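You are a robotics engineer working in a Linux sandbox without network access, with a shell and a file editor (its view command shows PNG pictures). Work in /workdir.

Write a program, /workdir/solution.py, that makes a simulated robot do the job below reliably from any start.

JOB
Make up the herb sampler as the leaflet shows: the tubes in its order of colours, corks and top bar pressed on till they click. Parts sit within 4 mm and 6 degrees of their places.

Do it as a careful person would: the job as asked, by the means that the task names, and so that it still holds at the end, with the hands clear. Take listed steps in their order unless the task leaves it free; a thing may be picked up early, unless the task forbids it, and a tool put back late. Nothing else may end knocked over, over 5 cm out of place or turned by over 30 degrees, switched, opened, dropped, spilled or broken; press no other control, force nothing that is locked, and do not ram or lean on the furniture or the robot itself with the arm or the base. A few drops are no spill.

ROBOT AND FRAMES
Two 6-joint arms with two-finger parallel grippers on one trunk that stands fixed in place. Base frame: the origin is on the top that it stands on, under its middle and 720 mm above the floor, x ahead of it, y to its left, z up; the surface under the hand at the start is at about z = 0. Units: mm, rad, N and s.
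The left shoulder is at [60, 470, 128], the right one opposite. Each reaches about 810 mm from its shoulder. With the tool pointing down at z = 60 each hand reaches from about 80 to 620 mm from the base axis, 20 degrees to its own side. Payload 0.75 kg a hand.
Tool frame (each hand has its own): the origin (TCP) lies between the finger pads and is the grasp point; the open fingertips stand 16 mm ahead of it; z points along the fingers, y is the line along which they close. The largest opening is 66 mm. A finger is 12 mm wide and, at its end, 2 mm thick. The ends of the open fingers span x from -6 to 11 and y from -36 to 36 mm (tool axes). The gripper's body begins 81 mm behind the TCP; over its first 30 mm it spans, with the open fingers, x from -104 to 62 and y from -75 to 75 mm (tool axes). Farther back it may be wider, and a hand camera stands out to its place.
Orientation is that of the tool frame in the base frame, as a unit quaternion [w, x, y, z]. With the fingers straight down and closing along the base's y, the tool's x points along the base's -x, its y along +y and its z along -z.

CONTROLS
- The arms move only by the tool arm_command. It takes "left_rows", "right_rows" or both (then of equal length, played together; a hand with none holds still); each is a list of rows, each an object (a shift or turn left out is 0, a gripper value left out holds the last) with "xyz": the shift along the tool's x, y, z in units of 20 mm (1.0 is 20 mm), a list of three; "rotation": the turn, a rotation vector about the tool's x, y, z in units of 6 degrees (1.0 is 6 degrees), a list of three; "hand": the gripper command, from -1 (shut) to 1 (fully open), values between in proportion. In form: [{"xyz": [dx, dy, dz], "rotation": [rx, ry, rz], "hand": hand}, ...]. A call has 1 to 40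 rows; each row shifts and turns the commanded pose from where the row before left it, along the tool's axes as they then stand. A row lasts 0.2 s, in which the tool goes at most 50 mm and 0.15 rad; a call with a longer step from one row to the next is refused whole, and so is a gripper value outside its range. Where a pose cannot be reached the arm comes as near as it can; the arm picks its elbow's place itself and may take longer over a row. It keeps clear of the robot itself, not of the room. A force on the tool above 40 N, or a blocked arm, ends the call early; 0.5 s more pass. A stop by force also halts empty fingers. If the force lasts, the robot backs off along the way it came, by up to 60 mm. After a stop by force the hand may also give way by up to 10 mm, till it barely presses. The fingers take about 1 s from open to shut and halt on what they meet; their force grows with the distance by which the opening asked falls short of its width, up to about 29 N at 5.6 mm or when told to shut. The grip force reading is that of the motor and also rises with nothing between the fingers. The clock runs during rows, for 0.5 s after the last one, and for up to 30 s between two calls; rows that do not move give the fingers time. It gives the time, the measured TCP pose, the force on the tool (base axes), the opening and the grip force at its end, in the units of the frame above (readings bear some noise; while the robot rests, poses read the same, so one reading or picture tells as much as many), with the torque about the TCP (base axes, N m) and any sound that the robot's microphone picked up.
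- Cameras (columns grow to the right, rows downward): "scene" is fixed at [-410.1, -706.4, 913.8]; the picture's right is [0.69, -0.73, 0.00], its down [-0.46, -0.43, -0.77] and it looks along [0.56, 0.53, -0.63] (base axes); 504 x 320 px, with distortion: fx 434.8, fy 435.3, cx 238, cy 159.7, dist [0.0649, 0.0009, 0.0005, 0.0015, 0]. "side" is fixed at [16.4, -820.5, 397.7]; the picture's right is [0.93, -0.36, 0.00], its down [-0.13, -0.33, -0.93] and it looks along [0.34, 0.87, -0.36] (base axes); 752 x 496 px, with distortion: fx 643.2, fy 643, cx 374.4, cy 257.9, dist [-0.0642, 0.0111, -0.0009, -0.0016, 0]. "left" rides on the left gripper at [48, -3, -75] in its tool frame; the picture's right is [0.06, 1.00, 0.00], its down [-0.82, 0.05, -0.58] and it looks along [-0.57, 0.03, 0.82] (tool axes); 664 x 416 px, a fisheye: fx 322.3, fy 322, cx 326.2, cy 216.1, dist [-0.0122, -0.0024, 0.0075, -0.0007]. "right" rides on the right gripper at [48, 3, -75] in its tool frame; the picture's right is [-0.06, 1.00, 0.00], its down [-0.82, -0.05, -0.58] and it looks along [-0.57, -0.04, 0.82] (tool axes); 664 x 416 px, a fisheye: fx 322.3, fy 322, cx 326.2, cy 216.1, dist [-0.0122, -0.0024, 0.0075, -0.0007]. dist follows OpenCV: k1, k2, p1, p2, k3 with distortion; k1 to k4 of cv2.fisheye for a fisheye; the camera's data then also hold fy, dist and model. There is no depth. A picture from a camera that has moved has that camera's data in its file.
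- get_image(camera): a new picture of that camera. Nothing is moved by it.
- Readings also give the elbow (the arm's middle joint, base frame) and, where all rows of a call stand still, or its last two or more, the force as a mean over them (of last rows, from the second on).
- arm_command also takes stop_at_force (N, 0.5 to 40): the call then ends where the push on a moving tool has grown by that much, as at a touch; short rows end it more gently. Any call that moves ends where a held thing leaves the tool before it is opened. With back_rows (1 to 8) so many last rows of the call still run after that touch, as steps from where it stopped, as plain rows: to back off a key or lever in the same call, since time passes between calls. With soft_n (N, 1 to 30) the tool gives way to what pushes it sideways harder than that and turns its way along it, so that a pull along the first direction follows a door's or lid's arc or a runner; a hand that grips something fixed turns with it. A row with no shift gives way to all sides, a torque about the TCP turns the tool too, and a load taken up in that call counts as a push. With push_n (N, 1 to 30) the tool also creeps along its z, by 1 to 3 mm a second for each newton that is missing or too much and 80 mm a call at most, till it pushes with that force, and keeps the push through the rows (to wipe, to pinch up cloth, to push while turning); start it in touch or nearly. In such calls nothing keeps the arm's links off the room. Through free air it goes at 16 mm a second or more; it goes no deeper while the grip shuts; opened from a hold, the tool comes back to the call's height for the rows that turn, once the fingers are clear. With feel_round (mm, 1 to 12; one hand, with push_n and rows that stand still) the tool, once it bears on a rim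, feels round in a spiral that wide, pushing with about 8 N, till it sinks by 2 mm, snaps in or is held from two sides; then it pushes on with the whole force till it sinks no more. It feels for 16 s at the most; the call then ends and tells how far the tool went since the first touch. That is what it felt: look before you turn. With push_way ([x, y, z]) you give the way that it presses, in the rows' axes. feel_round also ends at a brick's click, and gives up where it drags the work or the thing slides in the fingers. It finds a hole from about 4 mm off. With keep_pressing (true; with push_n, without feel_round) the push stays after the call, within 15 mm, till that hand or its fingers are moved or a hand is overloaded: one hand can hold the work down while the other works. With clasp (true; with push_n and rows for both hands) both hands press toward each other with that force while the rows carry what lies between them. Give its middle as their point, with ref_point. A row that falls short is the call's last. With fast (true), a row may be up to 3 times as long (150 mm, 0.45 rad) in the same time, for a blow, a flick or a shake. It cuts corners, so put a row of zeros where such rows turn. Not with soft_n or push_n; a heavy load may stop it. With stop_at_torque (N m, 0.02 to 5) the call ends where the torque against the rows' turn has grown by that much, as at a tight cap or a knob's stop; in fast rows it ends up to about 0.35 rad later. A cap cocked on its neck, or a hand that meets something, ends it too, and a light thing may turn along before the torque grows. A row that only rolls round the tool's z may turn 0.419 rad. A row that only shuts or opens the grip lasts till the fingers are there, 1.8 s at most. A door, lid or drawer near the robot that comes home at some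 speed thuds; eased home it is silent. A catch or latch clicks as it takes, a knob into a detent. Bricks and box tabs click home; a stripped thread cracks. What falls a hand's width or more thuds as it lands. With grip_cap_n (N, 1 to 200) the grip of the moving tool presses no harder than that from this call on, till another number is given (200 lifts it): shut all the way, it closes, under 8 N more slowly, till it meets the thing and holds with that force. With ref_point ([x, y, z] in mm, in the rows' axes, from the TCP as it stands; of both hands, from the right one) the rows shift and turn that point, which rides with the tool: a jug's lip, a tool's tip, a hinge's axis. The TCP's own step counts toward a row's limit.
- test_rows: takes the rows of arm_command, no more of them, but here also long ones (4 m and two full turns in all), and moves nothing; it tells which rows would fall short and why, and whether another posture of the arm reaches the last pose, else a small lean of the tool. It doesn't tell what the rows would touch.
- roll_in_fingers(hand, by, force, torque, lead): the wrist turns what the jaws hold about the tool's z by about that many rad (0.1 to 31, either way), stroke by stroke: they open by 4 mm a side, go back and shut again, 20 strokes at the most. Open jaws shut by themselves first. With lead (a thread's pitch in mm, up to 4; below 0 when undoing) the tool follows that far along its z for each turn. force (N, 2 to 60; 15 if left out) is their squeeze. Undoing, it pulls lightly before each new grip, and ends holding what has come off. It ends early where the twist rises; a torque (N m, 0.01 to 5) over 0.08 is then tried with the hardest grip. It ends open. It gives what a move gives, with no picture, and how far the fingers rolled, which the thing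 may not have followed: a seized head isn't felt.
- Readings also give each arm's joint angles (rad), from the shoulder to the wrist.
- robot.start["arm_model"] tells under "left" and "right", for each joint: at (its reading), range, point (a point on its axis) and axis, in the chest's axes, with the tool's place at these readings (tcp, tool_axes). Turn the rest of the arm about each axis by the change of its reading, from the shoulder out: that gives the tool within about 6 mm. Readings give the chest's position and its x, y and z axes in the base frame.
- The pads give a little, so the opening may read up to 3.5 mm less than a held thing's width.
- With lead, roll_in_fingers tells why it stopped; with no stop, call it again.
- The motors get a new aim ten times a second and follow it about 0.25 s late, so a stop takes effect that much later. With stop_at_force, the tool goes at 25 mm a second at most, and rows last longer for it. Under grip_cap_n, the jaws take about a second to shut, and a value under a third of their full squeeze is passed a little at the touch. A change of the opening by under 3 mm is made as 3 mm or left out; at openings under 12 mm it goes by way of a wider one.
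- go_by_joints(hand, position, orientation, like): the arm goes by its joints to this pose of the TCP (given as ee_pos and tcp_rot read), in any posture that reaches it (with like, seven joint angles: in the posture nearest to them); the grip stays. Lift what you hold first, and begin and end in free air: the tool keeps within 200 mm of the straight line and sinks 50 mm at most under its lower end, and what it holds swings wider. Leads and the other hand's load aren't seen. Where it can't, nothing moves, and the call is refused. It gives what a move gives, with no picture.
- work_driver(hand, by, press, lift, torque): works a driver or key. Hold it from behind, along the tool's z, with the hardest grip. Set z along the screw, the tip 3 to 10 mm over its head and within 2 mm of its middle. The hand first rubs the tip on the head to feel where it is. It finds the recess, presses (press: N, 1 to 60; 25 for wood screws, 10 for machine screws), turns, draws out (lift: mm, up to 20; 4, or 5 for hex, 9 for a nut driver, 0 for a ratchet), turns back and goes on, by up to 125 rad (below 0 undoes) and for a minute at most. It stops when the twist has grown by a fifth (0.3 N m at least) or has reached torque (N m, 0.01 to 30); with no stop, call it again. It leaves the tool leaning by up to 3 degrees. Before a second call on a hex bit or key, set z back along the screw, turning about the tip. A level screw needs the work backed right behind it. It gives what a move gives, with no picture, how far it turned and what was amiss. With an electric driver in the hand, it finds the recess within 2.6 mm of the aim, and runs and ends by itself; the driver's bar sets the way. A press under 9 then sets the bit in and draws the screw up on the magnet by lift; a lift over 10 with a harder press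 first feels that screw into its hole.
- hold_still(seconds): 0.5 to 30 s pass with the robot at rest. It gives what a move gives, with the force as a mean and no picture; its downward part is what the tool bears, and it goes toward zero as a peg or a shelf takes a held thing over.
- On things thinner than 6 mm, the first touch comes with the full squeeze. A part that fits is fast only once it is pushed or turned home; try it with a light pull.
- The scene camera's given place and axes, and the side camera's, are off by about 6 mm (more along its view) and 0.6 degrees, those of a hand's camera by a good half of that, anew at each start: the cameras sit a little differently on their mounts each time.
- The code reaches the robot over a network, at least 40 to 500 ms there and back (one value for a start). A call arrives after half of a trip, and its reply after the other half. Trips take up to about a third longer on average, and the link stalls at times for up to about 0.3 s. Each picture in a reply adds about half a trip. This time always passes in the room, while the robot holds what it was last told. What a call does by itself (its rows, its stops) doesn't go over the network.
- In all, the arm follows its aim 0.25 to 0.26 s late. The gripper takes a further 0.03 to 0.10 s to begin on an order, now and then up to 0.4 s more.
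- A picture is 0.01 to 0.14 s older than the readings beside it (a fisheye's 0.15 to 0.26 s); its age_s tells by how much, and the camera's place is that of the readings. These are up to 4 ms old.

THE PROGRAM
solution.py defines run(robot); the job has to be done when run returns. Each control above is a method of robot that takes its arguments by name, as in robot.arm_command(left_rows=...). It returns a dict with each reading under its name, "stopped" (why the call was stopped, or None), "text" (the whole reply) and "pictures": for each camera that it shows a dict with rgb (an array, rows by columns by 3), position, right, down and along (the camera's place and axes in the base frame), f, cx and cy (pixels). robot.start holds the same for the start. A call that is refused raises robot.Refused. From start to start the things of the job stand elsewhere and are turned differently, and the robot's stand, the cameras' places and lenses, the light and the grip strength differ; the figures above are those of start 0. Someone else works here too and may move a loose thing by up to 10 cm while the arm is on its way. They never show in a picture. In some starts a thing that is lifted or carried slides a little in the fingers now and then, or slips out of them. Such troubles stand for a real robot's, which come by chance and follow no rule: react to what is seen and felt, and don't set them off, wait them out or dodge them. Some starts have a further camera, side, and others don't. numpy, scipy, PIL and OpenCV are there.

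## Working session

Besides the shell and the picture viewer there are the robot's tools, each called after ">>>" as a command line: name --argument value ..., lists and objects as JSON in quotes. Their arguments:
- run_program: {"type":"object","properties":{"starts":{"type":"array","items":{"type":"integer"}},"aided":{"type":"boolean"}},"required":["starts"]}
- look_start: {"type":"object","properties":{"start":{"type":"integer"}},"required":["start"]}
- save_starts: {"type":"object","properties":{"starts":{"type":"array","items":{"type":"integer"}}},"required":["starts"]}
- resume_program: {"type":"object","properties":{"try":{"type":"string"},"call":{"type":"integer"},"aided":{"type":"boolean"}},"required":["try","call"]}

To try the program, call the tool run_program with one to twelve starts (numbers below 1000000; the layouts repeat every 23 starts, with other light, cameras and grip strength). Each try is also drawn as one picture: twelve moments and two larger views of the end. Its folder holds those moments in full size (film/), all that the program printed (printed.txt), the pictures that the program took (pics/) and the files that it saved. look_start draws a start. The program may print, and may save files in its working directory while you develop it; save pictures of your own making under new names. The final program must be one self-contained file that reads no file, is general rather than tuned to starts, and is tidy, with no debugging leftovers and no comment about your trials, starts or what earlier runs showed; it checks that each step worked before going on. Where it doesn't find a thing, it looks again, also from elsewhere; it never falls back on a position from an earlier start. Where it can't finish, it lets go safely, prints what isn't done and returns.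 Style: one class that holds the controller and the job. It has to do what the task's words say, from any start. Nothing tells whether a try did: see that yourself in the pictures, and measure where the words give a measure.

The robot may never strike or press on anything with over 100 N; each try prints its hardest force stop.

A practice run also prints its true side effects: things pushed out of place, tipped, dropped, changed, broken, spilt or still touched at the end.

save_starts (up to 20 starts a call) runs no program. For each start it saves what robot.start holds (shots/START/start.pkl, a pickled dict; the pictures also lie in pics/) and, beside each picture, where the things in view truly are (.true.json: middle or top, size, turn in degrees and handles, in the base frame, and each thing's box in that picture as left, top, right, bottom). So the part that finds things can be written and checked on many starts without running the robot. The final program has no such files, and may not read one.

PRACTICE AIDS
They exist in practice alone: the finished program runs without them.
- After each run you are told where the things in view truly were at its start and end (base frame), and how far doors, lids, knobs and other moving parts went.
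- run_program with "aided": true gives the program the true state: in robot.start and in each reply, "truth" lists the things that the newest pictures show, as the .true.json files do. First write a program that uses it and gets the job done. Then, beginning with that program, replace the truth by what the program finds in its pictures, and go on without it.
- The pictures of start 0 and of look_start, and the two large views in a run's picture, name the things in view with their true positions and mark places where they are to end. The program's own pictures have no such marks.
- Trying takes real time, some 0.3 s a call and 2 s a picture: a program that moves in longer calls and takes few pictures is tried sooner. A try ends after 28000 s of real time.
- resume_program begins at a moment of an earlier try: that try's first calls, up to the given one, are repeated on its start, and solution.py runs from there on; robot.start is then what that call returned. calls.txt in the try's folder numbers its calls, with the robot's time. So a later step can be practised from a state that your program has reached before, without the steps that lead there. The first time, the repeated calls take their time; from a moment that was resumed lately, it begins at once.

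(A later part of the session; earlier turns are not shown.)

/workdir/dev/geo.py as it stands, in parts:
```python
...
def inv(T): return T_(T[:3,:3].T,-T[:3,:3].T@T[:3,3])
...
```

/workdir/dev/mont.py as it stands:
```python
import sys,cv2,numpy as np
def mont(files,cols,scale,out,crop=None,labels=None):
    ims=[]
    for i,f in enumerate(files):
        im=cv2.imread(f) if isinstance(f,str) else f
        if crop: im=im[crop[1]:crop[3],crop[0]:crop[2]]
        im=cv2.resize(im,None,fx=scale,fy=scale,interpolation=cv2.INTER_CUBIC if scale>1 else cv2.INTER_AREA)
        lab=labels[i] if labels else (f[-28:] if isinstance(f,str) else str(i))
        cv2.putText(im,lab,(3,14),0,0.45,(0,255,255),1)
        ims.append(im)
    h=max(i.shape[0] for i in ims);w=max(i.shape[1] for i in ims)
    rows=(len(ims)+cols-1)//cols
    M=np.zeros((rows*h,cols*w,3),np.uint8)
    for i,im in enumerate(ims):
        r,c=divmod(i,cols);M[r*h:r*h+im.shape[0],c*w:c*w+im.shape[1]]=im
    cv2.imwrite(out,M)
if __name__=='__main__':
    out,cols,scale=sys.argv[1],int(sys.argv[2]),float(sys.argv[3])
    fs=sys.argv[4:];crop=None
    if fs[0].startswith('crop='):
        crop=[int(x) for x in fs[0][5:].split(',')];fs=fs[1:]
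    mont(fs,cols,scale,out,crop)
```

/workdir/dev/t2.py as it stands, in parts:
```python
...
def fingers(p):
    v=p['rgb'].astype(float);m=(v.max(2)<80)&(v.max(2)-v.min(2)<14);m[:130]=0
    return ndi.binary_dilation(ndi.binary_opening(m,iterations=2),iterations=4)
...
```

View /tmp/a.png

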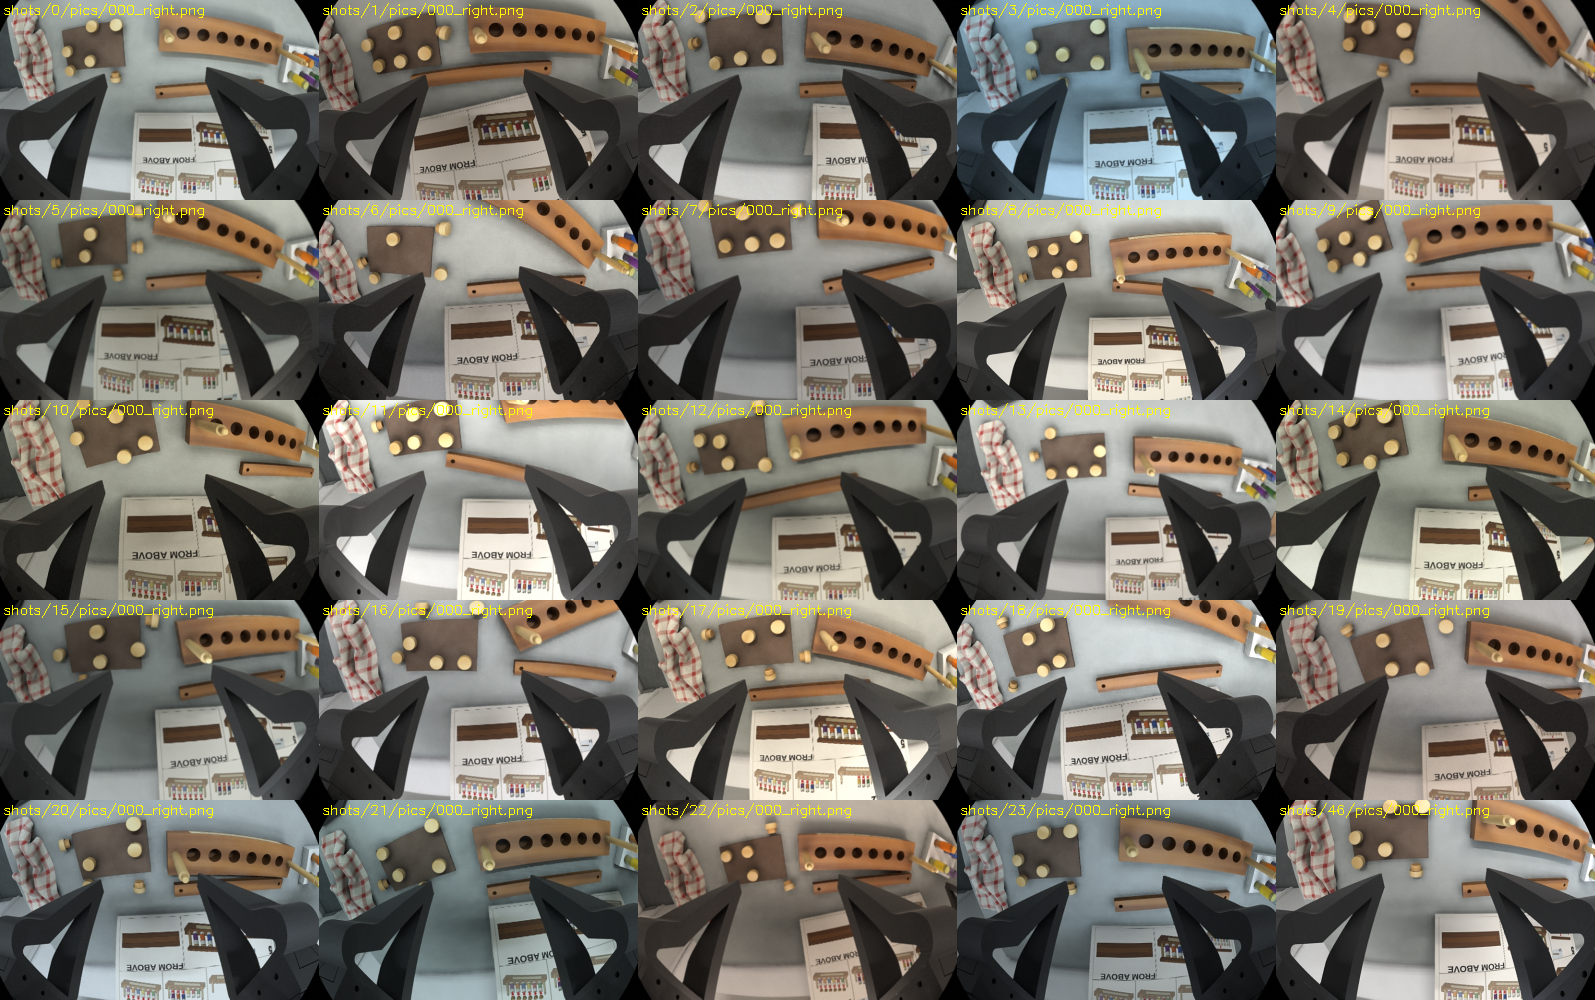

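```bash
mkdir -p /workdir/dev/src; cd /workdir/dev/src; cat > a_head.py <<'E'
"""Makes up the herb sampler: six tubes in the leaflet's order, six corks, the top bar.

The hand cameras do all the measuring. Outlines of the known parts are fitted to the edges in
their pictures, and every sighting of the stand also calibrates the arm that took it.
Lengths are in mm and angles in rad; a pose is a 4 x 4 matrix in the base frame.
"""
from types import SimpleNamespace

import cv2
import numpy as np
from scipy import ndimage
from scipy.spatial.transform import Rotation

E
cat > b_const.py <<'E'
STAND_HALF = (152.0, 40.0)
STAND_TOP = 36.0
HOLE_RADIUS = 12.85
HOLES = 42.0 * (np.arange(6) - 2.5)
POST_X, POST_RADIUS, POST_TOP = 139.0, 7.0, 132.0
PEG_RADIUS, PEG_TOP = 3.9, 146.0

JOINTS = [0, 1, 3, 4, 5, 6]
WRIST_REACH = 596.0
FULL_OPENING = 66.0
FINGER_EDGES = (((12.6, 10.6, -4.2), (8.4, 2.4, 15.8), 14),
                ((8.4, 0.0, 15.8), (-1.2, 0.0, 15.8), 6),
                ((-1.2, 0.0, 15.8), (-16.0, 4.1, -24.2), 20))
UP = np.array([0.0, 0.0, 1.0])


class Trouble(Exception):
    """A step did not work."""


E
cat > c_geom.py <<'E'
# ---------------------------------------------------------------- poses

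def unit(v):
    return v / (np.linalg.norm(v, axis=-1, keepdims=True) + 1e-12)


def turn(vector):
    return cv2.Rodrigues(np.array(vector, float))[0]


def make_pose(position=(0, 0, 0), rotation=np.eye(3)):
    pose = np.eye(4)
    pose[:3, :3], pose[:3, 3] = rotation, position
    return pose


def level_pose(x, y, z, yaw=0.0):
    return make_pose((x, y, z), turn(yaw * UP))


def inverse(pose):
    return make_pose(-pose[:3, :3].T @ pose[:3, 3], pose[:3, :3].T)


def apply(pose, points):
    return np.asarray(points, float) @ pose[:3, :3].T + pose[:3, 3]


def nudge(pose, step):
    """The pose shifted by step[:3] and turned about its origin by step[3:], in outer axes."""
    return make_pose(pose[:3, 3] + step[:3], turn(step[3:]) @ pose[:3, :3])


def shifted(pose, shift):
    return make_pose(pose[:3, 3] + shift, pose[:3, :3])


def gap(to, start):
    """The step with which nudge takes one pose to another."""
    rotation = Rotation.from_matrix(to[:3, :3] @ start[:3, :3].T).as_rotvec()
    return np.r_[to[:3, 3] - start[:3, 3], rotation]


def heading(vector):
    return float(np.arctan2(vector[1], vector[0]))


def direction(angle):
    return np.array([np.cos(angle), np.sin(angle), 0.0])


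def wrapped(angle):
    return (angle + np.pi) % (2 * np.pi) - np.pi


def tool_axes(facing, lean=0.0, roll=0.0):
    """Fingers down, the camera looking toward `facing`, the fingertips leant that way by `lean`."""
    flip = np.diag([-1.0, 1.0, -1.0])
    return turn(facing * UP) @ turn((roll, 0, 0)) @ turn((0, -lean, 0)) @ flip


def spread(*sigmas):
    return np.diag(np.square(np.array(sigmas, float)))


# ---------------------------------------------------------------- arm kinematics

def forward(arm, q):
    """The tool's pose at these joint angles, and its Jacobian."""
    rotation, offset, axes, points = np.eye(3), np.zeros(3), [], []
    for axis, point, angle in zip(arm.axes, arm.points, q - arm.at):
        axes.append(rotation @ axis)
        points.append(rotation @ point + offset)
        rotation = rotation @ turn(axis * angle)
        offset = points[-1] - rotation @ point
    pose = make_pose(offset, rotation) @ arm.tool
    return pose, np.c_[np.cross(axes, pose[:3, 3] - points), axes].T


def stretch(arm, pose):
    """How far the wrist is from the shoulder."""
    return np.linalg.norm(apply(pose, arm.wrist) - arm.points[1])


def solve_joints(arm, pose, q):
    """The joint angles next to q that give this pose, or None."""
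    q = np.array(q, float)
    for _ in range(40):
        here, jacobian = forward(arm, q)
        step = np.linalg.lstsq(jacobian, gap(pose, here), rcond=None)[0]
        q += step / max(1.0, abs(step).max() / 0.3)
        if abs(step).max() < 2e-3:
            return q
    return None


def friction_band(arm, pose):
    """Middle and half width of the lead that each joint's aim needs before the joint slides."""
    radius = np.linalg.norm(apply(pose, 0.7 * arm.wrist)[:2] - arm.points[1][:2])
    middle = np.array([0.0, -0.048 * radius, -5.5, 0.0, 1.0, 0.0])
    half = np.array([3.0, 7.0 + 0.019 * radius, 6.5, 2.5, 4.0, 3.0])
    return middle / 1000, half / 1000


# ---------------------------------------------------------------- pictures

def project(lens, points):
    """Pixels of points in a fisheye camera's frame."""
    radius = np.hypot(points[..., 0], points[..., 1]) + 1e-9
    angle = np.arctan2(radius, points[..., 2])
    scale = angle * np.polyval(lens.bend, angle * angle) / radius
    return lens.centre + lens.focal * points[..., :2] * scale[..., None]


def pixels_of(view, points):
    return project(view.lens, apply(inverse(view.pose), points))


def rays_of(view, pixels):
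    """Unit directions, in the base frame, in which these pixels look."""
    flat = (np.atleast_2d(pixels) - view.lens.centre) / view.lens.focal
    angle = bent = np.linalg.norm(flat, axis=1)
    for _ in range(6):
        angle = bent / np.polyval(view.lens.bend, angle * angle)
    return np.c_[np.sin(angle)[:, None] * unit(flat), np.cos(angle)] @ view.pose[:3, :3].T


def on_level(view, pixels, z):
    rays, eye = rays_of(view, pixels), view.pose[:3, 3]
    return eye + rays * ((z - eye[2]) / np.minimum(rays[:, 2], -1e-3))[:, None]


def sample(image, pixels):
    grid = pixels.reshape(len(pixels), -1, 2).astype(np.float32)
    values = cv2.remap(image, grid, None, cv2.INTER_LINEAR)
    return values.reshape(pixels.shape[:-1] + image.shape[2:])


def top_view(view, z, corner, size, cell):
    """Grid points on the level z and the pixels that show them."""
    x, y = np.meshgrid(*(c + np.arange(0, s, cell) for c, s in zip(corner, size)), indexing="ij")
    points = np.dstack([x, y, np.full_like(x, z, dtype=float)])
    return points, pixels_of(view, points)


def behind(points, eye, rods):
    """Which points are hidden from the eye by one of the rods (end, end, radius)."""
    hidden, sight = np.zeros(len(points), bool), points - eye
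    for start, end, radius in rods:
        axis, offset = end - start, start - eye
        along = np.full(len(points), 0.5)
        for _ in range(4):
            part = ((offset + along[:, None] * axis) * sight).sum(1) / (sight * sight).sum(1)
            nearest = np.clip(part, 0, 1)[:, None] * sight - offset
            along = np.clip(nearest @ axis / (axis @ axis), 0, 1)
        hidden |= np.linalg.norm(nearest - along[:, None] * axis, axis=1) < radius
    return hidden


# ---------------------------------------------------------------- outlines
# An outline is an array of rows (point, tangent) in the frame of its part, as seen from `eye`.

def line(start, end, count):
    start, end = np.array(start, float), np.array(end, float)
    steps = (np.arange(count)[:, None] + 0.5) / count
    return np.c_[start + steps * (end - start), np.tile(unit(end - start), (count, 1))]


def ring(centre, radius, count):
    angles = 2 * np.pi * np.arange(count) / count
    cos, sin, zero = np.cos(angles), np.sin(angles), np.zeros(count)
    return np.c_[centre + radius * np.c_[cos, sin, zero], -sin, cos, zero]


def flanks(eye, x, low, high, count):
    """The two sides of an upright cone at (x, 0); low and high are each (z, radius)."""
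    to_eye = eye[:2] - (x, 0)
    radius = low[1] + (high[1] - low[1]) * (eye[2] - low[0]) / (high[0] - low[0])
    if np.linalg.norm(to_eye) < 1.15 * abs(radius):
        return np.zeros((0, 6))
    half = np.arccos(radius / np.linalg.norm(to_eye))
    sides = [direction(heading(to_eye) + sign * half) for sign in (1, -1)]
    return np.vstack([line((x, 0, low[0]) + low[1] * side, (x, 0, high[0]) + high[1] * side, count)
                      for side in sides])


def box_outline(eye, half, bottom, top, spacing):
    corners = np.array([(1, -1), (1, 1), (-1, 1), (-1, -1), (1, -1)]) * half
    edges = []
    for start, end in zip(corners, corners[1:]):
        count = max(4, int(np.linalg.norm(end - start) / spacing))
        edges.append(line((*start, top), (*end, top), count))
        middle = (start + end) / 2
        if unit(middle) @ unit(eye - (*middle, top))[:2] > 0.3:
            edges.append(line((*start, bottom), (*end, bottom), count // 2))
    return np.vstack(edges)


def stand_outline(eye):
    parts = [box_outline(eye, STAND_HALF, 0, STAND_TOP, 7)]
    parts += [ring((x, 0, STAND_TOP), HOLE_RADIUS, 20) for x in HOLES]
    for x in (-POST_X, POST_X):
        parts.append(flanks(eye, x, (STAND_TOP + 6, POST_RADIUS), (POST_TOP - 4, POST_RADIUS), 12))
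        parts.append(flanks(eye, x, (POST_TOP + 5, PEG_RADIUS), (PEG_TOP - 2, PEG_RADIUS), 3))
    return np.vstack(parts)


def finger_outline(opening):
    edges = []
    for side in (1, -1):
        for *ends, count in FINGER_EDGES:
            start, end = ((np.array(ends) + (0, opening / 2, 0)) * (1, side, 1))[::side]
            edges.append(line(start + 0.1 * (end - start), end - 0.1 * (end - start), count))
    return np.vstack(edges)


def in_picture(view, pose, outline):
    """The outline's points in the camera's frame, their pixels and the normals there."""
    to_camera = inverse(view.pose) @ pose
    points = apply(to_camera, outline[:, :3])
    pixels = project(view.lens, points)
    along = unit(project(view.lens, points + 0.1 * outline[:, 3:] @ to_camera[:3, :3].T) - pixels)
    return points, pixels, along[:, ::-1] * (1, -1)


def find_edges(view, pixels, normals, width):
    """Along each normal, the offset of the most likely edge and whether there is one."""
    offsets = np.arange(-width - 1, width + 1.01, 0.5)
    spots = pixels[:, None] + offsets[:, None] * normals[:, None]
    along = (normals[:, ::-1] * (1, -1))[:, None]
    profile = sum(sample(view.smooth, spots + k * along) for k in (-1, 0, 1)) / 3
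    slope = np.linalg.norm(profile[:, 2:] - profile[:, :-2], axis=2)
    before, at, after = slope[:, :-2], slope[:, 1:-1], slope[:, 2:]
    offsets = offsets[2:-2]
    peaks = (at >= before) & (at >= after) & (at > view.grain)
    merit = np.sqrt(at) * peaks * np.exp(-0.5 * (offsets / (0.9 * width)) ** 2)
    best = np.arange(len(pixels)), merit.argmax(1)
    curve = np.minimum(before[best] - 2 * at[best] + after[best], -1e-9)
    return offsets[best[1]] + 0.25 * (before[best] - after[best]) / curve, merit[best] > 0


def fit(view, shape, guess, prior, widths, rods=(), start=None, noise=1.0):
    """Fits a part's outline to a picture. The prior is the covariance of the step from `guess`."""
    pose, stiffness = guess if start is None else start, np.linalg.inv(prior)
    eye, axes = view.pose[:3, 3], view.pose[:3, :3]
    result = SimpleNamespace(pose=guess, doubt=prior, hits=0, share=0.0)
    for width in widths:
        outline = shape(apply(inverse(pose), eye))
        _, pixels, normals = in_picture(view, pose, outline)
        seen = sample(view.clear, pixels) > 0.9
        seen &= ~behind(apply(pose, outline[:, :3]), eye, rods)
        if seen.sum() < 8:
            return result
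        outline, pixels, normals = outline[seen], pixels[seen], normals[seen]
        offsets, found = find_edges(view, pixels, normals, width)
        edges = pixels + offsets[:, None] * normals
        for _ in range(3):
            points, pixels, _ = in_picture(view, pose, outline)
            misses = ((edges - pixels) * normals).sum(1)
            moved = project(view.lens, points + 0.01 * axes[:, None]) - pixels
            slopes = (moved * normals).sum(2).T / 0.01
            slopes = np.c_[slopes, np.cross(outline[:, :3] @ pose[:3, :3].T, slopes)]
            weights = found / (1 + (misses / max(0.5, width / 4)) ** 2) / noise ** 2
            doubt = np.linalg.inv(slopes.T * weights @ slopes + stiffness)
            pose = nudge(pose, doubt @ (slopes.T * weights @ misses - stiffness @ gap(pose, guess)))
    hits = int((found & (abs(misses) < 0.9)).sum())
    return SimpleNamespace(pose=pose, doubt=doubt, hits=hits, share=hits / len(found))


def best_placing(evidence, patches, yaws, cell):
    """Where on a top view a pattern of patches (x, y, half sizes, weight) collects most evidence."""
    reach = int(max(np.hypot(abs(x) + a, abs(y) + b) for x, y, a, b, _ in patches) / cell) + 1
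    grid = cell * np.mgrid[-reach:reach + 1, -reach:reach + 1]
    best = (-np.inf,)
    for yaw in yaws:
        u, v = np.tensordot(turn(-yaw * UP)[:2, :2], grid, 1)
        pattern = np.zeros(u.shape, np.float32)
        for x, y, a, b, weight in patches:
            pattern[(abs(u - x) <= a) & (abs(v - y) <= b)] = weight
        score = cv2.filter2D(evidence, -1, pattern, borderType=cv2.BORDER_CONSTANT)
        index = np.unravel_index(score.argmax(), score.shape)
        best = max(best, (score[index] / abs(pattern).sum(), index, yaw))
    return best


E
cat > d_ctrl.py <<'E'
class HerbSampler:
    """The controller of both arms, what they have seen, and the job."""

    def __init__(self, robot):
        self.robot = robot
        self.reading = robot.start
        self.left, self.right = self.make_arm("left", 1, 0), self.make_arm("right", -1, 12)
        # Per arm six joint offsets and six of the camera's mount; then the stand's x, y and yaw.
        self.state = np.zeros(27)
        self.state[[2, 14]] = 0.014
        per_arm = [0.012, 0.008, 0.01, 0.025, 0.025, 0.05, 3, 3, 5, 0.005, 0.005, 0.005]
        self.doubt = spread(*per_arm, *per_arm, 100, 100, 1)
        self.random = np.random.default_rng(0)
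        self.slots = [None] * 6

    # ------------------------------------------------------------ moving

    def make_arm(self, name, side, first):
        start = self.robot.start
        model, chest = start["arm_model"][name], np.array(start["chest position"], float)
        axes = Rotation.from_matrix(np.transpose(model["tool_axes"])).as_matrix()
        arm = SimpleNamespace(
            name=name, side=side, offsets=slice(first, first + 6),
            mounting=slice(first + 6, first + 12), at=np.array(model["at"])[JOINTS],
            limits=np.array(model["range"])[JOINTS].T, axes=unit(np.array(model["axis"])[JOINTS]),
            points=np.array(model["point"])[JOINTS] + chest,
            tool=make_pose(chest + model["tcp"], axes), aim=None, trim=np.zeros((2, 6)),
            mounts=[], grey=None, load=None)
        arm.wrist = apply(inverse(arm.tool), arm.points[4])
        return arm

    def read_pose(self, arm):
        w, *xyz = self.reading[arm.name + "_tcp_rot"]
        return make_pose(self.reading[arm.name + "_ee_pos"], Rotation.from_quat([*xyz, w]).as_matrix())

    def opening(self, arm):
        return self.reading[arm.name + "_opening"]

    def joints(self, arm):
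        """The true joint angles: those of the read pose plus the calibrated offsets."""
        coarse = np.array(self.reading[arm.name + "_joint angles"])[JOINTS]
        fine = solve_joints(arm, self.read_pose(arm), coarse)
        return (coarse if fine is None else fine) + self.state[arm.offsets]

    def pose(self, arm):
        return forward(arm, self.joints(arm))[0]

    def follow(self, arm, poses, q):
        """Joint angles along a chain of poses, or None where the arm cannot follow it."""
        chain = []
        for pose in poses:
            q = solve_joints(arm, pose, q) if stretch(arm, pose) < WRIST_REACH + 4 else None
            if q is None or (q < arm.limits[0] + 0.08).any() or (q > arm.limits[1] - 0.08).any():
                return None
            chain.append(q)
        return chain

    def legs(self, arm, start, goals):
        """(pose, step) for each straight leg; a turn about the vertical goes the wrist's way."""
        legs = []
        for goal in goals:
            turns = [wrapped(heading(pose[:3, 1]) - np.pi / 2
                             - heading(pose[:3, 3] - arm.points[1])) for pose in (start, goal)]
            swing = heading(goal[:3, 3] - arm.points[1]) - heading(start[:3, 3] - arm.points[1])
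            yaw = turns[1] - turns[0] + wrapped(swing)
            rest = gap(make_pose(goal[:3, 3], turn(-yaw * UP) @ goal[:3, :3]), start)
            legs.append((start, rest, yaw))
            start = goal
        return legs

    def trace(self, arm, start, goals, speed, ease=True):
        """One pose for each row of a move through the goals, at `speed` mm a row at the most."""
        legs = self.legs(arm, start, goals)
        lengths = [max(np.linalg.norm(step[:3]) / speed,
                       (np.linalg.norm(step[3:]) + abs(yaw)) / min(0.125, speed / 120), 1e-3)
                   for _, step, yaw in legs]
        marks = np.r_[0, np.cumsum(lengths)]
        count = int(np.ceil(marks[-1] + (2.2 if ease else 0)))
        rows = np.arange(count)
        paces = np.minimum(1, np.minimum((rows + 1) / 2, 0.15 * 2.4 ** (count - 1.0 - rows)))
        paces = paces if ease else np.ones(count)
        poses = []
        for mark in np.cumsum(paces) / paces.sum() * marks[-1]:
            index = min(np.searchsorted(marks, mark), len(legs)) - 1
            (origin, step, yaw), part = legs[index], (mark - marks[index]) / lengths[index]
            poses.append(nudge(nudge(origin, part * step), np.r_[0, 0, 0, 0, 0, part * yaw]))
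        return poses

    def anchor(self, arm):
        """Makes the arm's aim known again, by ordering it to where it is."""
        here = self.read_pose(arm)
        middle, _ = friction_band(arm, here)
        aim = forward(arm, self.joints(arm) - self.state[arm.offsets] + middle)[0]
        *xyz, w = Rotation.from_matrix(aim[:3, :3]).as_quat()
        self.reading = self.robot.go_by_joints(
            hand=arm.name, position=aim[:3, 3].tolist(), orientation=[float(v) for v in (w, *xyz)],
            like=self.reading[arm.name + "_joint angles"])
        arm.aim = aim

    def send(self, arm, aims, opening=None, **options):
        """Plays a chain of aims as rows; returns why it was stopped, if it was."""
        rows = []
        for aim in aims:
            step = gap(aim, arm.aim)
            parts = int(max(np.linalg.norm(step[:3]) / 49, np.linalg.norm(step[3:]) / 0.149)) + 1
            for _ in range(parts):
                local = step.reshape(2, 3) @ arm.aim[:3, :3] / parts
                rows.append({"xyz": (local[0] / 20).tolist(),
                             "rotation": (np.degrees(local[1]) / 6).tolist()})
                arm.aim = nudge(arm.aim, step / parts)
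        if opening is not None:
            rows[0]["hand"] = 2 * opening / FULL_OPENING - 1
        for first in range(0, len(rows), 40):
            self.reading = self.robot.arm_command(
                **{arm.name + "_rows": rows[first:first + 40]}, **options)
            if self.reading["stopped"]:
                return self.reading["stopped"]
        return None

    def move(self, arm, *goals, speed=36.0, opening=None, free=True):
        """Goes through the goals in straight lines, each joint's aim led across its friction band."""
        first = self.joints(arm)
        poses = self.trace(arm, self.pose(arm), goals, speed)
        chain = self.follow(arm, poses, first)
        if chain is None:
            raise Trouble(f"the {arm.name} arm does not reach {goals[-1][:3, 3].round()}")
        aims, way, turning_point = [], np.zeros(6), first
        for pose, q in zip(poses, chain):
            way = np.where(abs(q - turning_point) > 6e-4, np.sign(q - turning_point), way)
            turning_point = np.where(way * (q - turning_point) > 0, q, turning_point)
            middle, half = friction_band(arm, pose)
            lead = way * half + np.where(way > 0, arm.trim[1], np.where(way < 0, arm.trim[0], 0))
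            aims.append(forward(arm, q - self.state[arm.offsets] + middle + lead)[0])
        rest = forward(arm, q - self.state[arm.offsets] + middle + arm.trim.mean(0))[0]
        stopped = self.send(arm, aims + [aims[-1], rest], opening)
        if stopped:
            raise Trouble(f"the {arm.name} arm was stopped: {stopped}")
        if free:
            miss = np.clip(q - self.joints(arm), -0.006, 0.006)
            arm.trim = np.clip(arm.trim + 0.3 * miss * [way < 0, way > 0], -0.012, 0.012)

    def move_exactly(self, arm, goal, speed=12.0, within=0.7):
        for _ in range(4):
            miss = gap(goal, self.pose(arm))
            if np.hypot(*miss[:2]) < within and abs(miss[2]) < 2 * within and abs(miss[3:]).max() < 0.012:
                return
            self.move(arm, goal, speed=speed)

    def set_opening(self, arm, opening, **options):
        self.send(arm, [arm.aim], opening, **options)

E
cat > e_see.py <<'E'
    # ------------------------------------------------------------ seeing

    def mount(self, arm):
        given = arm.mounts[0]
        given = nudge(given, np.mean([gap(other, given) for other in arm.mounts], axis=0))
        step = self.state[arm.mounting].reshape(2, 3) @ given[:3, :3].T
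        return nudge(given, step.ravel())

    def look(self, arm):
        """A picture from the arm's camera, taken at rest."""
        for _ in range(3):
            picture = self.robot.get_image(camera=arm.name)["pictures"][arm.name]
            axes = Rotation.from_matrix(np.c_[picture["right"], picture["down"], picture["along"]])
            mount = inverse(self.read_pose(arm)) @ make_pose(picture["position"], axes.as_matrix())
            drift = gap(mount, arm.mounts[-1]) if arm.mounts else np.zeros(6)
            if np.linalg.norm(drift[:3]) < 1.5 and np.linalg.norm(drift[3:]) < 0.005:
                break
            self.reading = self.robot.hold_still(seconds=0.5)
        arm.mounts = arm.mounts[:5] + [mount]
        return self.make_view(arm, picture)

    def make_view(self, arm, picture):
        lens = SimpleNamespace(centre=np.array([picture["cx"], picture["cy"]]),
                               focal=np.array([picture["f"], picture["fy"]]),
                               bend=np.r_[picture["dist"][3::-1], 1.0])
        rgb = np.asarray(picture["rgb"], np.float32)
        view = SimpleNamespace(arm=arm, lens=lens, q=self.joints(arm) - self.state[arm.offsets],
                               opening=self.opening(arm), rgb=rgb)
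        view.smooth = cv2.GaussianBlur(np.sqrt(rgb / 255), (0, 0), 0.7)
        view.grain = max(0.008, 3.0 * float(np.median(abs(np.diff(view.smooth, axis=1)))))
        self.place(view)
        self.mask_fingers(view)
        logs = np.log(cv2.GaussianBlur(rgb, (0, 0), 1.0) + 6)
        tones = np.dstack([logs[..., 0] - logs[..., 1], logs[..., 1] - logs[..., 2], logs.mean(2)])
        spots = tones[::3, ::3][view.clear[::3, ::3] > 0]
        spots = spots[spots[:, 2] > np.percentile(spots[:, 2], 30)]
        grey = np.zeros(3) if arm.grey is None else arm.grey
        for radius in (0.3, 0.2, 0.1, 0.06) if arm.grey is None else (0.08, 0.06):
            near = spots[np.linalg.norm(spots[:, :2] - grey[:2], axis=1) < radius]
            grey = np.median(near, axis=0) if len(near) > 200 else grey
        arm.grey = grey if arm.grey is None else arm.grey
        view.red, view.yellow, view.light = (tones - grey).astype(np.float32).transpose(2, 0, 1)
        return view

    def place(self, view):
        """Sets where the picture was taken from, by the present calibration."""
        view.tool, view.jacobian = forward(view.arm, view.q + self.state[view.arm.offsets])
        view.pose = view.tool @ self.mount(view.arm)

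    def mask_fingers(self, view):
        height, width = view.rgb.shape[:2]
        rows, columns = np.mgrid[:height, :width]
        clear = np.hypot(columns - view.lens.centre[0], rows - view.lens.centre[1]) < 1.02 * view.lens.focal[0]
        clear = clear.astype(np.float32)
        border = [(-40, 11, -72), (-16, 4.1, -24.2), (-1.2, 0, 15.8), (8.4, 0, 15.8), (8.4, 2.4, 15.8),
                  (15, 16, -17), (21, 20, -30), (22, 60, -32), (22, 200, -32)]
        for side in (1, -1):
            corners = (np.array(border) + (0, view.opening / 2, 0)) * (1, side, 1)
            points = np.vstack([line(a, b, 8)[:, :3] for a, b in zip(corners, corners[1:])])
            pixels = pixels_of(view, apply(view.tool, points))
            pixels = np.vstack([pixels, (pixels[-1, 0], 2 * height), (pixels[0, 0], 2 * height)])
            cv2.fillPoly(clear, [pixels.round().astype(np.int32)], 0)
        clear[[0, -1]] = clear[:, [0, -1]] = 0
        view.clear = cv2.erode(clear, np.ones((7, 7), np.uint8))

    def learn(self, view, guess, found, link, extra):
        """Updates the calibration from a fit whose step from `guess` is link @ state + noise."""
        prior = link @ self.doubt @ link.T + extra
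        gain = self.doubt @ link.T @ np.linalg.inv(prior)
        self.state = self.state + gain @ gap(found.pose, guess)
        self.place(view)
        return self.doubt - gain @ (prior - found.doubt) @ gain.T

    def link(self, view, guess, rides=False):
        """How a thing at `guess` would seem to move for an error in each calibrated value."""
        def lever(origin):
            arm = np.cross(np.eye(3), guess[:3, 3] - origin).T
            return np.block([[np.eye(3), arm], [np.zeros((3, 3)), np.eye(3)]])

        link = np.zeros((6, len(self.state)))
        link[:, view.arm.mounting] = -lever(view.pose[:3, 3]) @ np.kron(np.eye(2), view.pose[:3, :3])
        if not rides:
            link[:, view.arm.offsets] = -lever(view.tool[:3, 3]) @ view.jacobian
        return link

    def calibrate_mount(self, view):
        """Finds how the camera sits on the hand, from the outline of the fingers."""
        outline = finger_outline(view.opening)
        points, _, normals = in_picture(view, view.tool, outline)
        shifts = np.mgrid[-9:10:1.5, -9:10:1.5, -16:17:2].reshape(3, -1).T
        pixels, grey = project(view.lens, points - shifts[:, None]), view.smooth.sum(2)
        contrast = sample(grey, pixels - 3 * normals) - sample(grey, pixels + 3 * normals)
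        shift = shifts[np.clip(contrast, -0.4, 0.4).sum(1).argmax()]
        whole = SimpleNamespace(**{**vars(view), "clear": np.ones_like(view.clear)})
        link, extra = self.link(view, view.tool, rides=True), spread(0.3, 0.1, 0.3, 0.002, 0.002, 0.002)
        found = fit(whole, lambda eye: outline, view.tool, link @ self.doubt @ link.T + extra,
                    (4, 3, 2), start=shifted(view.tool, -view.pose[:3, :3] @ shift), noise=0.7)
        if found.share > 0.7:
            self.doubt = self.learn(view, view.tool, found, link, extra)
            self.mask_fingers(view)
        return found.share > 0.7

    def stand(self):
        """The stand's pose; its x points to the robot's left."""
        return level_pose(*self.state[24:26], 0, self.state[26])

    def rods(self, arm):
        """Tubes that may hide parts of the stand from this arm's camera."""
        rods = [(*apply(self.stand(), [(x, 0, STAND_TOP + 8), (x, 0, 122)]), 14.5)
                for x, tube in zip(HOLES, self.slots) if tube]
        if arm.load:
            rods.append((*apply(self.pose(arm) @ arm.load.pose, arm.load.ends), arm.load.radius))
        return rods

    def track_stand(self, view, tries=1):
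        """Fits the stand near where it is believed to be and learns from it; its pose, or None."""
        extra = spread(0.5, 0.5, 0.7, 0.0025, 0.0025, 0.002)
        self.doubt[24:, 24:] += spread(0.3, 0.3, 0.001)
        for final in (False, True):
            guess = self.stand()
            link = self.link(view, guess)
            link[[0, 1, 5], 24:] = np.eye(3)
            prior, rods = link @ self.doubt @ link.T + extra, self.rods(view.arm)
            found = fit(view, stand_outline, guess, prior, (4, 3, 2), rods, noise=1.5)
            for attempt in range(0 if final else tries):
                if found.share > 0.8:
                    break
                step = self.random.multivariate_normal(np.zeros(6), spread(6, 6, 5, 0.03, 0.03, 0.02))
                other = fit(view, stand_outline, guess, prior, (14, 10, 7, 4, 3, 2), rods,
                            nudge(guess, step * (attempt > 0)), noise=1.5)
                found = other if other.hits > found.hits else found
            if found.share < 0.62 or found.hits < 40:
                return None
            if not final and np.linalg.norm(gap(found.pose, guess) * [1, 1, 1, 150, 150, 150]) > 4:
                self.learn(view, guess, found, link, extra)
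                continue
            relative = inverse(view.pose) @ found.pose
            self.doubt = self.learn(view, guess, found, link, extra)
            return view.pose @ relative

    def teak(self, view):
        """+1 where the picture shows the colour of teak, -1 where it does not, 0 where hidden."""
        teak = (view.red > 0.2) & (view.yellow > 0.15) & (view.yellow < 0.75) & (view.light > -0.95)
        return (2 * teak.astype(np.float32) - 1) * view.clear

    def find_stand(self, view):
        """Searches the whole picture for the stand; its pose, or None."""
        points, pixels = top_view(view, STAND_TOP, (100, -360), (480, 780), 4)
        (length, width), rim = STAND_HALF, 14
        patches = [(0, 0, length + rim, width + rim, -0.7), (0, 0, length, width, 1), (0, 0, 120, 10, 0)]
        score, index, yaw = best_placing(sample(self.teak(view), pixels), patches,
                                         np.radians(np.arange(0, 180, 3)), 4)
        if score < 0.25:
            return None
        before = self.state.copy(), self.doubt.copy()
        self.state[24:] = *points[index][:2], yaw
        self.doubt[24:], self.doubt[:, 24:] = 0, 0
        self.doubt[24:, 24:] = spread(40, 40, 0.2)
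        found = self.track_stand(view, tries=25)
        if found is None:
            self.state, self.doubt = before
            self.place(view)
        return found

E
cat > z_end.py <<'E'

def run(robot):
    HerbSampler(robot).run()
E
cd ..; cat > build.sh <<'E'
#!/bin/bash
# build.sh [experiment.py]: sol.py = the clean program; solution.py = sol.py + debug + experiment
cd /workdir/dev; cat src/*.py > sol.py
if [ -n "$1" ]; then cat sol.py debug.py $1 > ../solution.py; else cp sol.py ../solution.py; fi
python3 -m py_compile ../solution.py
E
chmod +x build.sh; cat src/*.py > sol.py
cat > t8.py <<'E'
import pickle,sys,time,json
from sol import *
import geo
from mont import mont
class R: pass
ims=[]
for s in (3,5,7,13):
    L=pickle.load(open(f'../runs/006_start{s}/log.pkl','rb'));r=R();r.start=L['start'];H=HerbSampler(r)
    t=[t for t in json.load(open(f'../shots/{s}/pics/000_scene.true.json'))['things'] if 'teak' in t['name']][0]
    out=[];t0=time.time()
    for e in L['log']:
        arm=getattr(H,e['cam']);H.reading=e['last'];r.get_image=lambda camera:e['reply'];r.hold_still=lambda seconds:e['last']
        first=not arm.mounts
        v=H.look(arm)
        if first:
            ok=H.calibrate_mount(v);S=H.find_stand(v);print(s,arm.name,ok,H.state[arm.mounting][:3].round(1),H.state[24:].round(2),t['centre'],t['yaw'],'%.1fs'%(time.time()-t0),round(v.grain,3))
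        else:
            b=H.stand();p0=v.pose.copy();S=H.track_stand(v)
            if S is None: out.append('X')
            else:
                d=gap(v.pose@inverse(v.pose)@p0@inverse(v.pose)@S,b);out.append('%.1f'%np.linalg.norm(d[:3]))
        if s==7 and arm.name=='left' and (first or e['tag']):
            im=v.rgb[...,::-1].astype(np.uint8).copy();im[v.clear==0]=im[v.clear==0]*.6+(0,0,90);ims.append(im)
    print(' '.join(out),time.time()-t0);print(np.degrees(H.state[:6]).round(1),H.state[6:9].round(1),np.degrees(H.state[12:18]).round(1),H.state[18:21].round(1),H.state[24:].round(3))
mont(ims[:4],2,.8,'/tmp/a.png')
E
python3 t8.py
```

```text
3 left True [-1.2  1.7  8.2] [322.46   1.35   1.54] [334.0, 14.0, 73.0] -87.0 0.2s 0.008
3 right True [ 0.4  0.8 -5.3] [338.76  15.6    1.62] [334.0, 14.0, 73.0] -87.0 0.9s 0.008
5.1 0.6 0.7 0.6 1.1 0.6 0.4 0.3 0.5 0.1 0.5 0.4 0.8 0.7 0.3 1.8 0.3 0.3 X X 0.1 0.9 0.6 0.5 0.5 1.1 0.8 0.3 0.1 0.4 0.6 0.4 0.3 0.7 1.1 0.1 0.9 0.5 0.2 X X 0.4 1.464435338973999
[ 0.1 -0.1  0.8  2.  -0.7  4. ] [-0.8  1.4  8.3] [ 0.1  0.2  0.4 -0.8 -1.2  0.3] [ 0.1  0.4 -5.2] [338.467  12.902   1.621]
5 left True [-1.2  2.2  1. ] [332.62  46.43   1.37] [329.0, 44.0, 73.0] -102.0 0.1s 0.009
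5 right True [0.5 0.7 3. ] [330.73  42.9    1.34] [329.0, 44.0, 73.0] -102.0 1.1s 0.008
1.8 0.3 1.0 0.8 0.8 0.5 0.4 0.3 0.4 0.8 0.6 0.2 1.2 0.8 0.6 1.5 0.5 0.7 0.3 X 0.5 2.2 0.5 0.7 0.5 0.7 1.0 0.3 0.2 0.5 0.9 0.7 0.4 0.9 0.7 0.6 1.4 0.6 0.3 X X 0.4 1.7379751205444336
[ 0.1  0.1  0.7 -0.5 -0.4 -0.3] [-1.5  1.7  1.2] [ 0.   0.1  0.5  0.  -2.5 -1.4] [0.4 0.4 3.2] [335.876  45.273   1.36 ]
7 left True [0.1 3.3 3.1] [338.44 -16.15   1.64] [328.0, -20.0, 73.0] -90.0 0.1s 0.008
7 right True [ 3.  -0.2  4.8] [333.53 -22.28   1.58] [328.0, -20.0, 73.0] -90.0 0.8s 0.008
3.5 0.9 1.1 0.6 1.2 0.3 0.7 0.4 0.3 0.8 0.6 0.5 0.9 0.6 0.3 0.9 0.2 0.3 0.4 X 0.2 2.7 0.8 0.7 0.6 1.6 1.2 0.5 0.4 0.5 0.6 0.3 0.5 2.5 0.4 0.8 3.4 1.7 0.7 X X 0.4 1.3739655017852783
[-0.1 -0.   0.6 -0.6  0.  -3.8] [0.3 3.1 3.4] [ 0.   0.5  0.3 -0.2  0.1  0.6] [ 2.9 -0.9  4.7] [327.558 -20.084   1.571]
13 left True [-0.7  1.1 -4. ] [330.74  -7.17   1.59] [330.0, -3.0, 73.0] -89.0 0.1s 0.008
13 right True [ 0.5 -1.3 -7.9] [327.99   3.91   1.57] [330.0, -3.0, 73.0] -89.0 0.8s 0.008
1.8 0.4 0.6 0.6 1.5 0.4 0.2 0.3 0.2 0.5 0.6 0.4 0.2 0.8 0.3 0.9 0.3 0.2 X X 0.5 0.7 1.2 0.8 1.1 1.4 0.4 0.3 0.1 0.2 0.6 0.1 0.3 0.4 0.8 0.3 1.1 0.2 0.5 X X 0.4 1.4343674182891846
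[-0.  -0.2  0.7  0.   1.2  0. ] [-0.5  1.3 -3.8] [-0.1 -0.1  0.5  2.1  0.6 -1.8] [ 0.2 -2.  -7.7] [322.133   1.65    1.593]
```

```bash
cd /workdir; ls dev dev/src
```

```text
dev:
base.py
build.sh
e1.py
e2.py
e3.py
geo.py
lay.py
mont.py
sol.py
src
t1.py
t2.py
t3.py
t4.py
t5.py
t6.py
t7.py
t8.py

dev/src:
a_head.py
b_const.py
c_geom.py
d_ctrl.py
e_see.py
z_end.py
```

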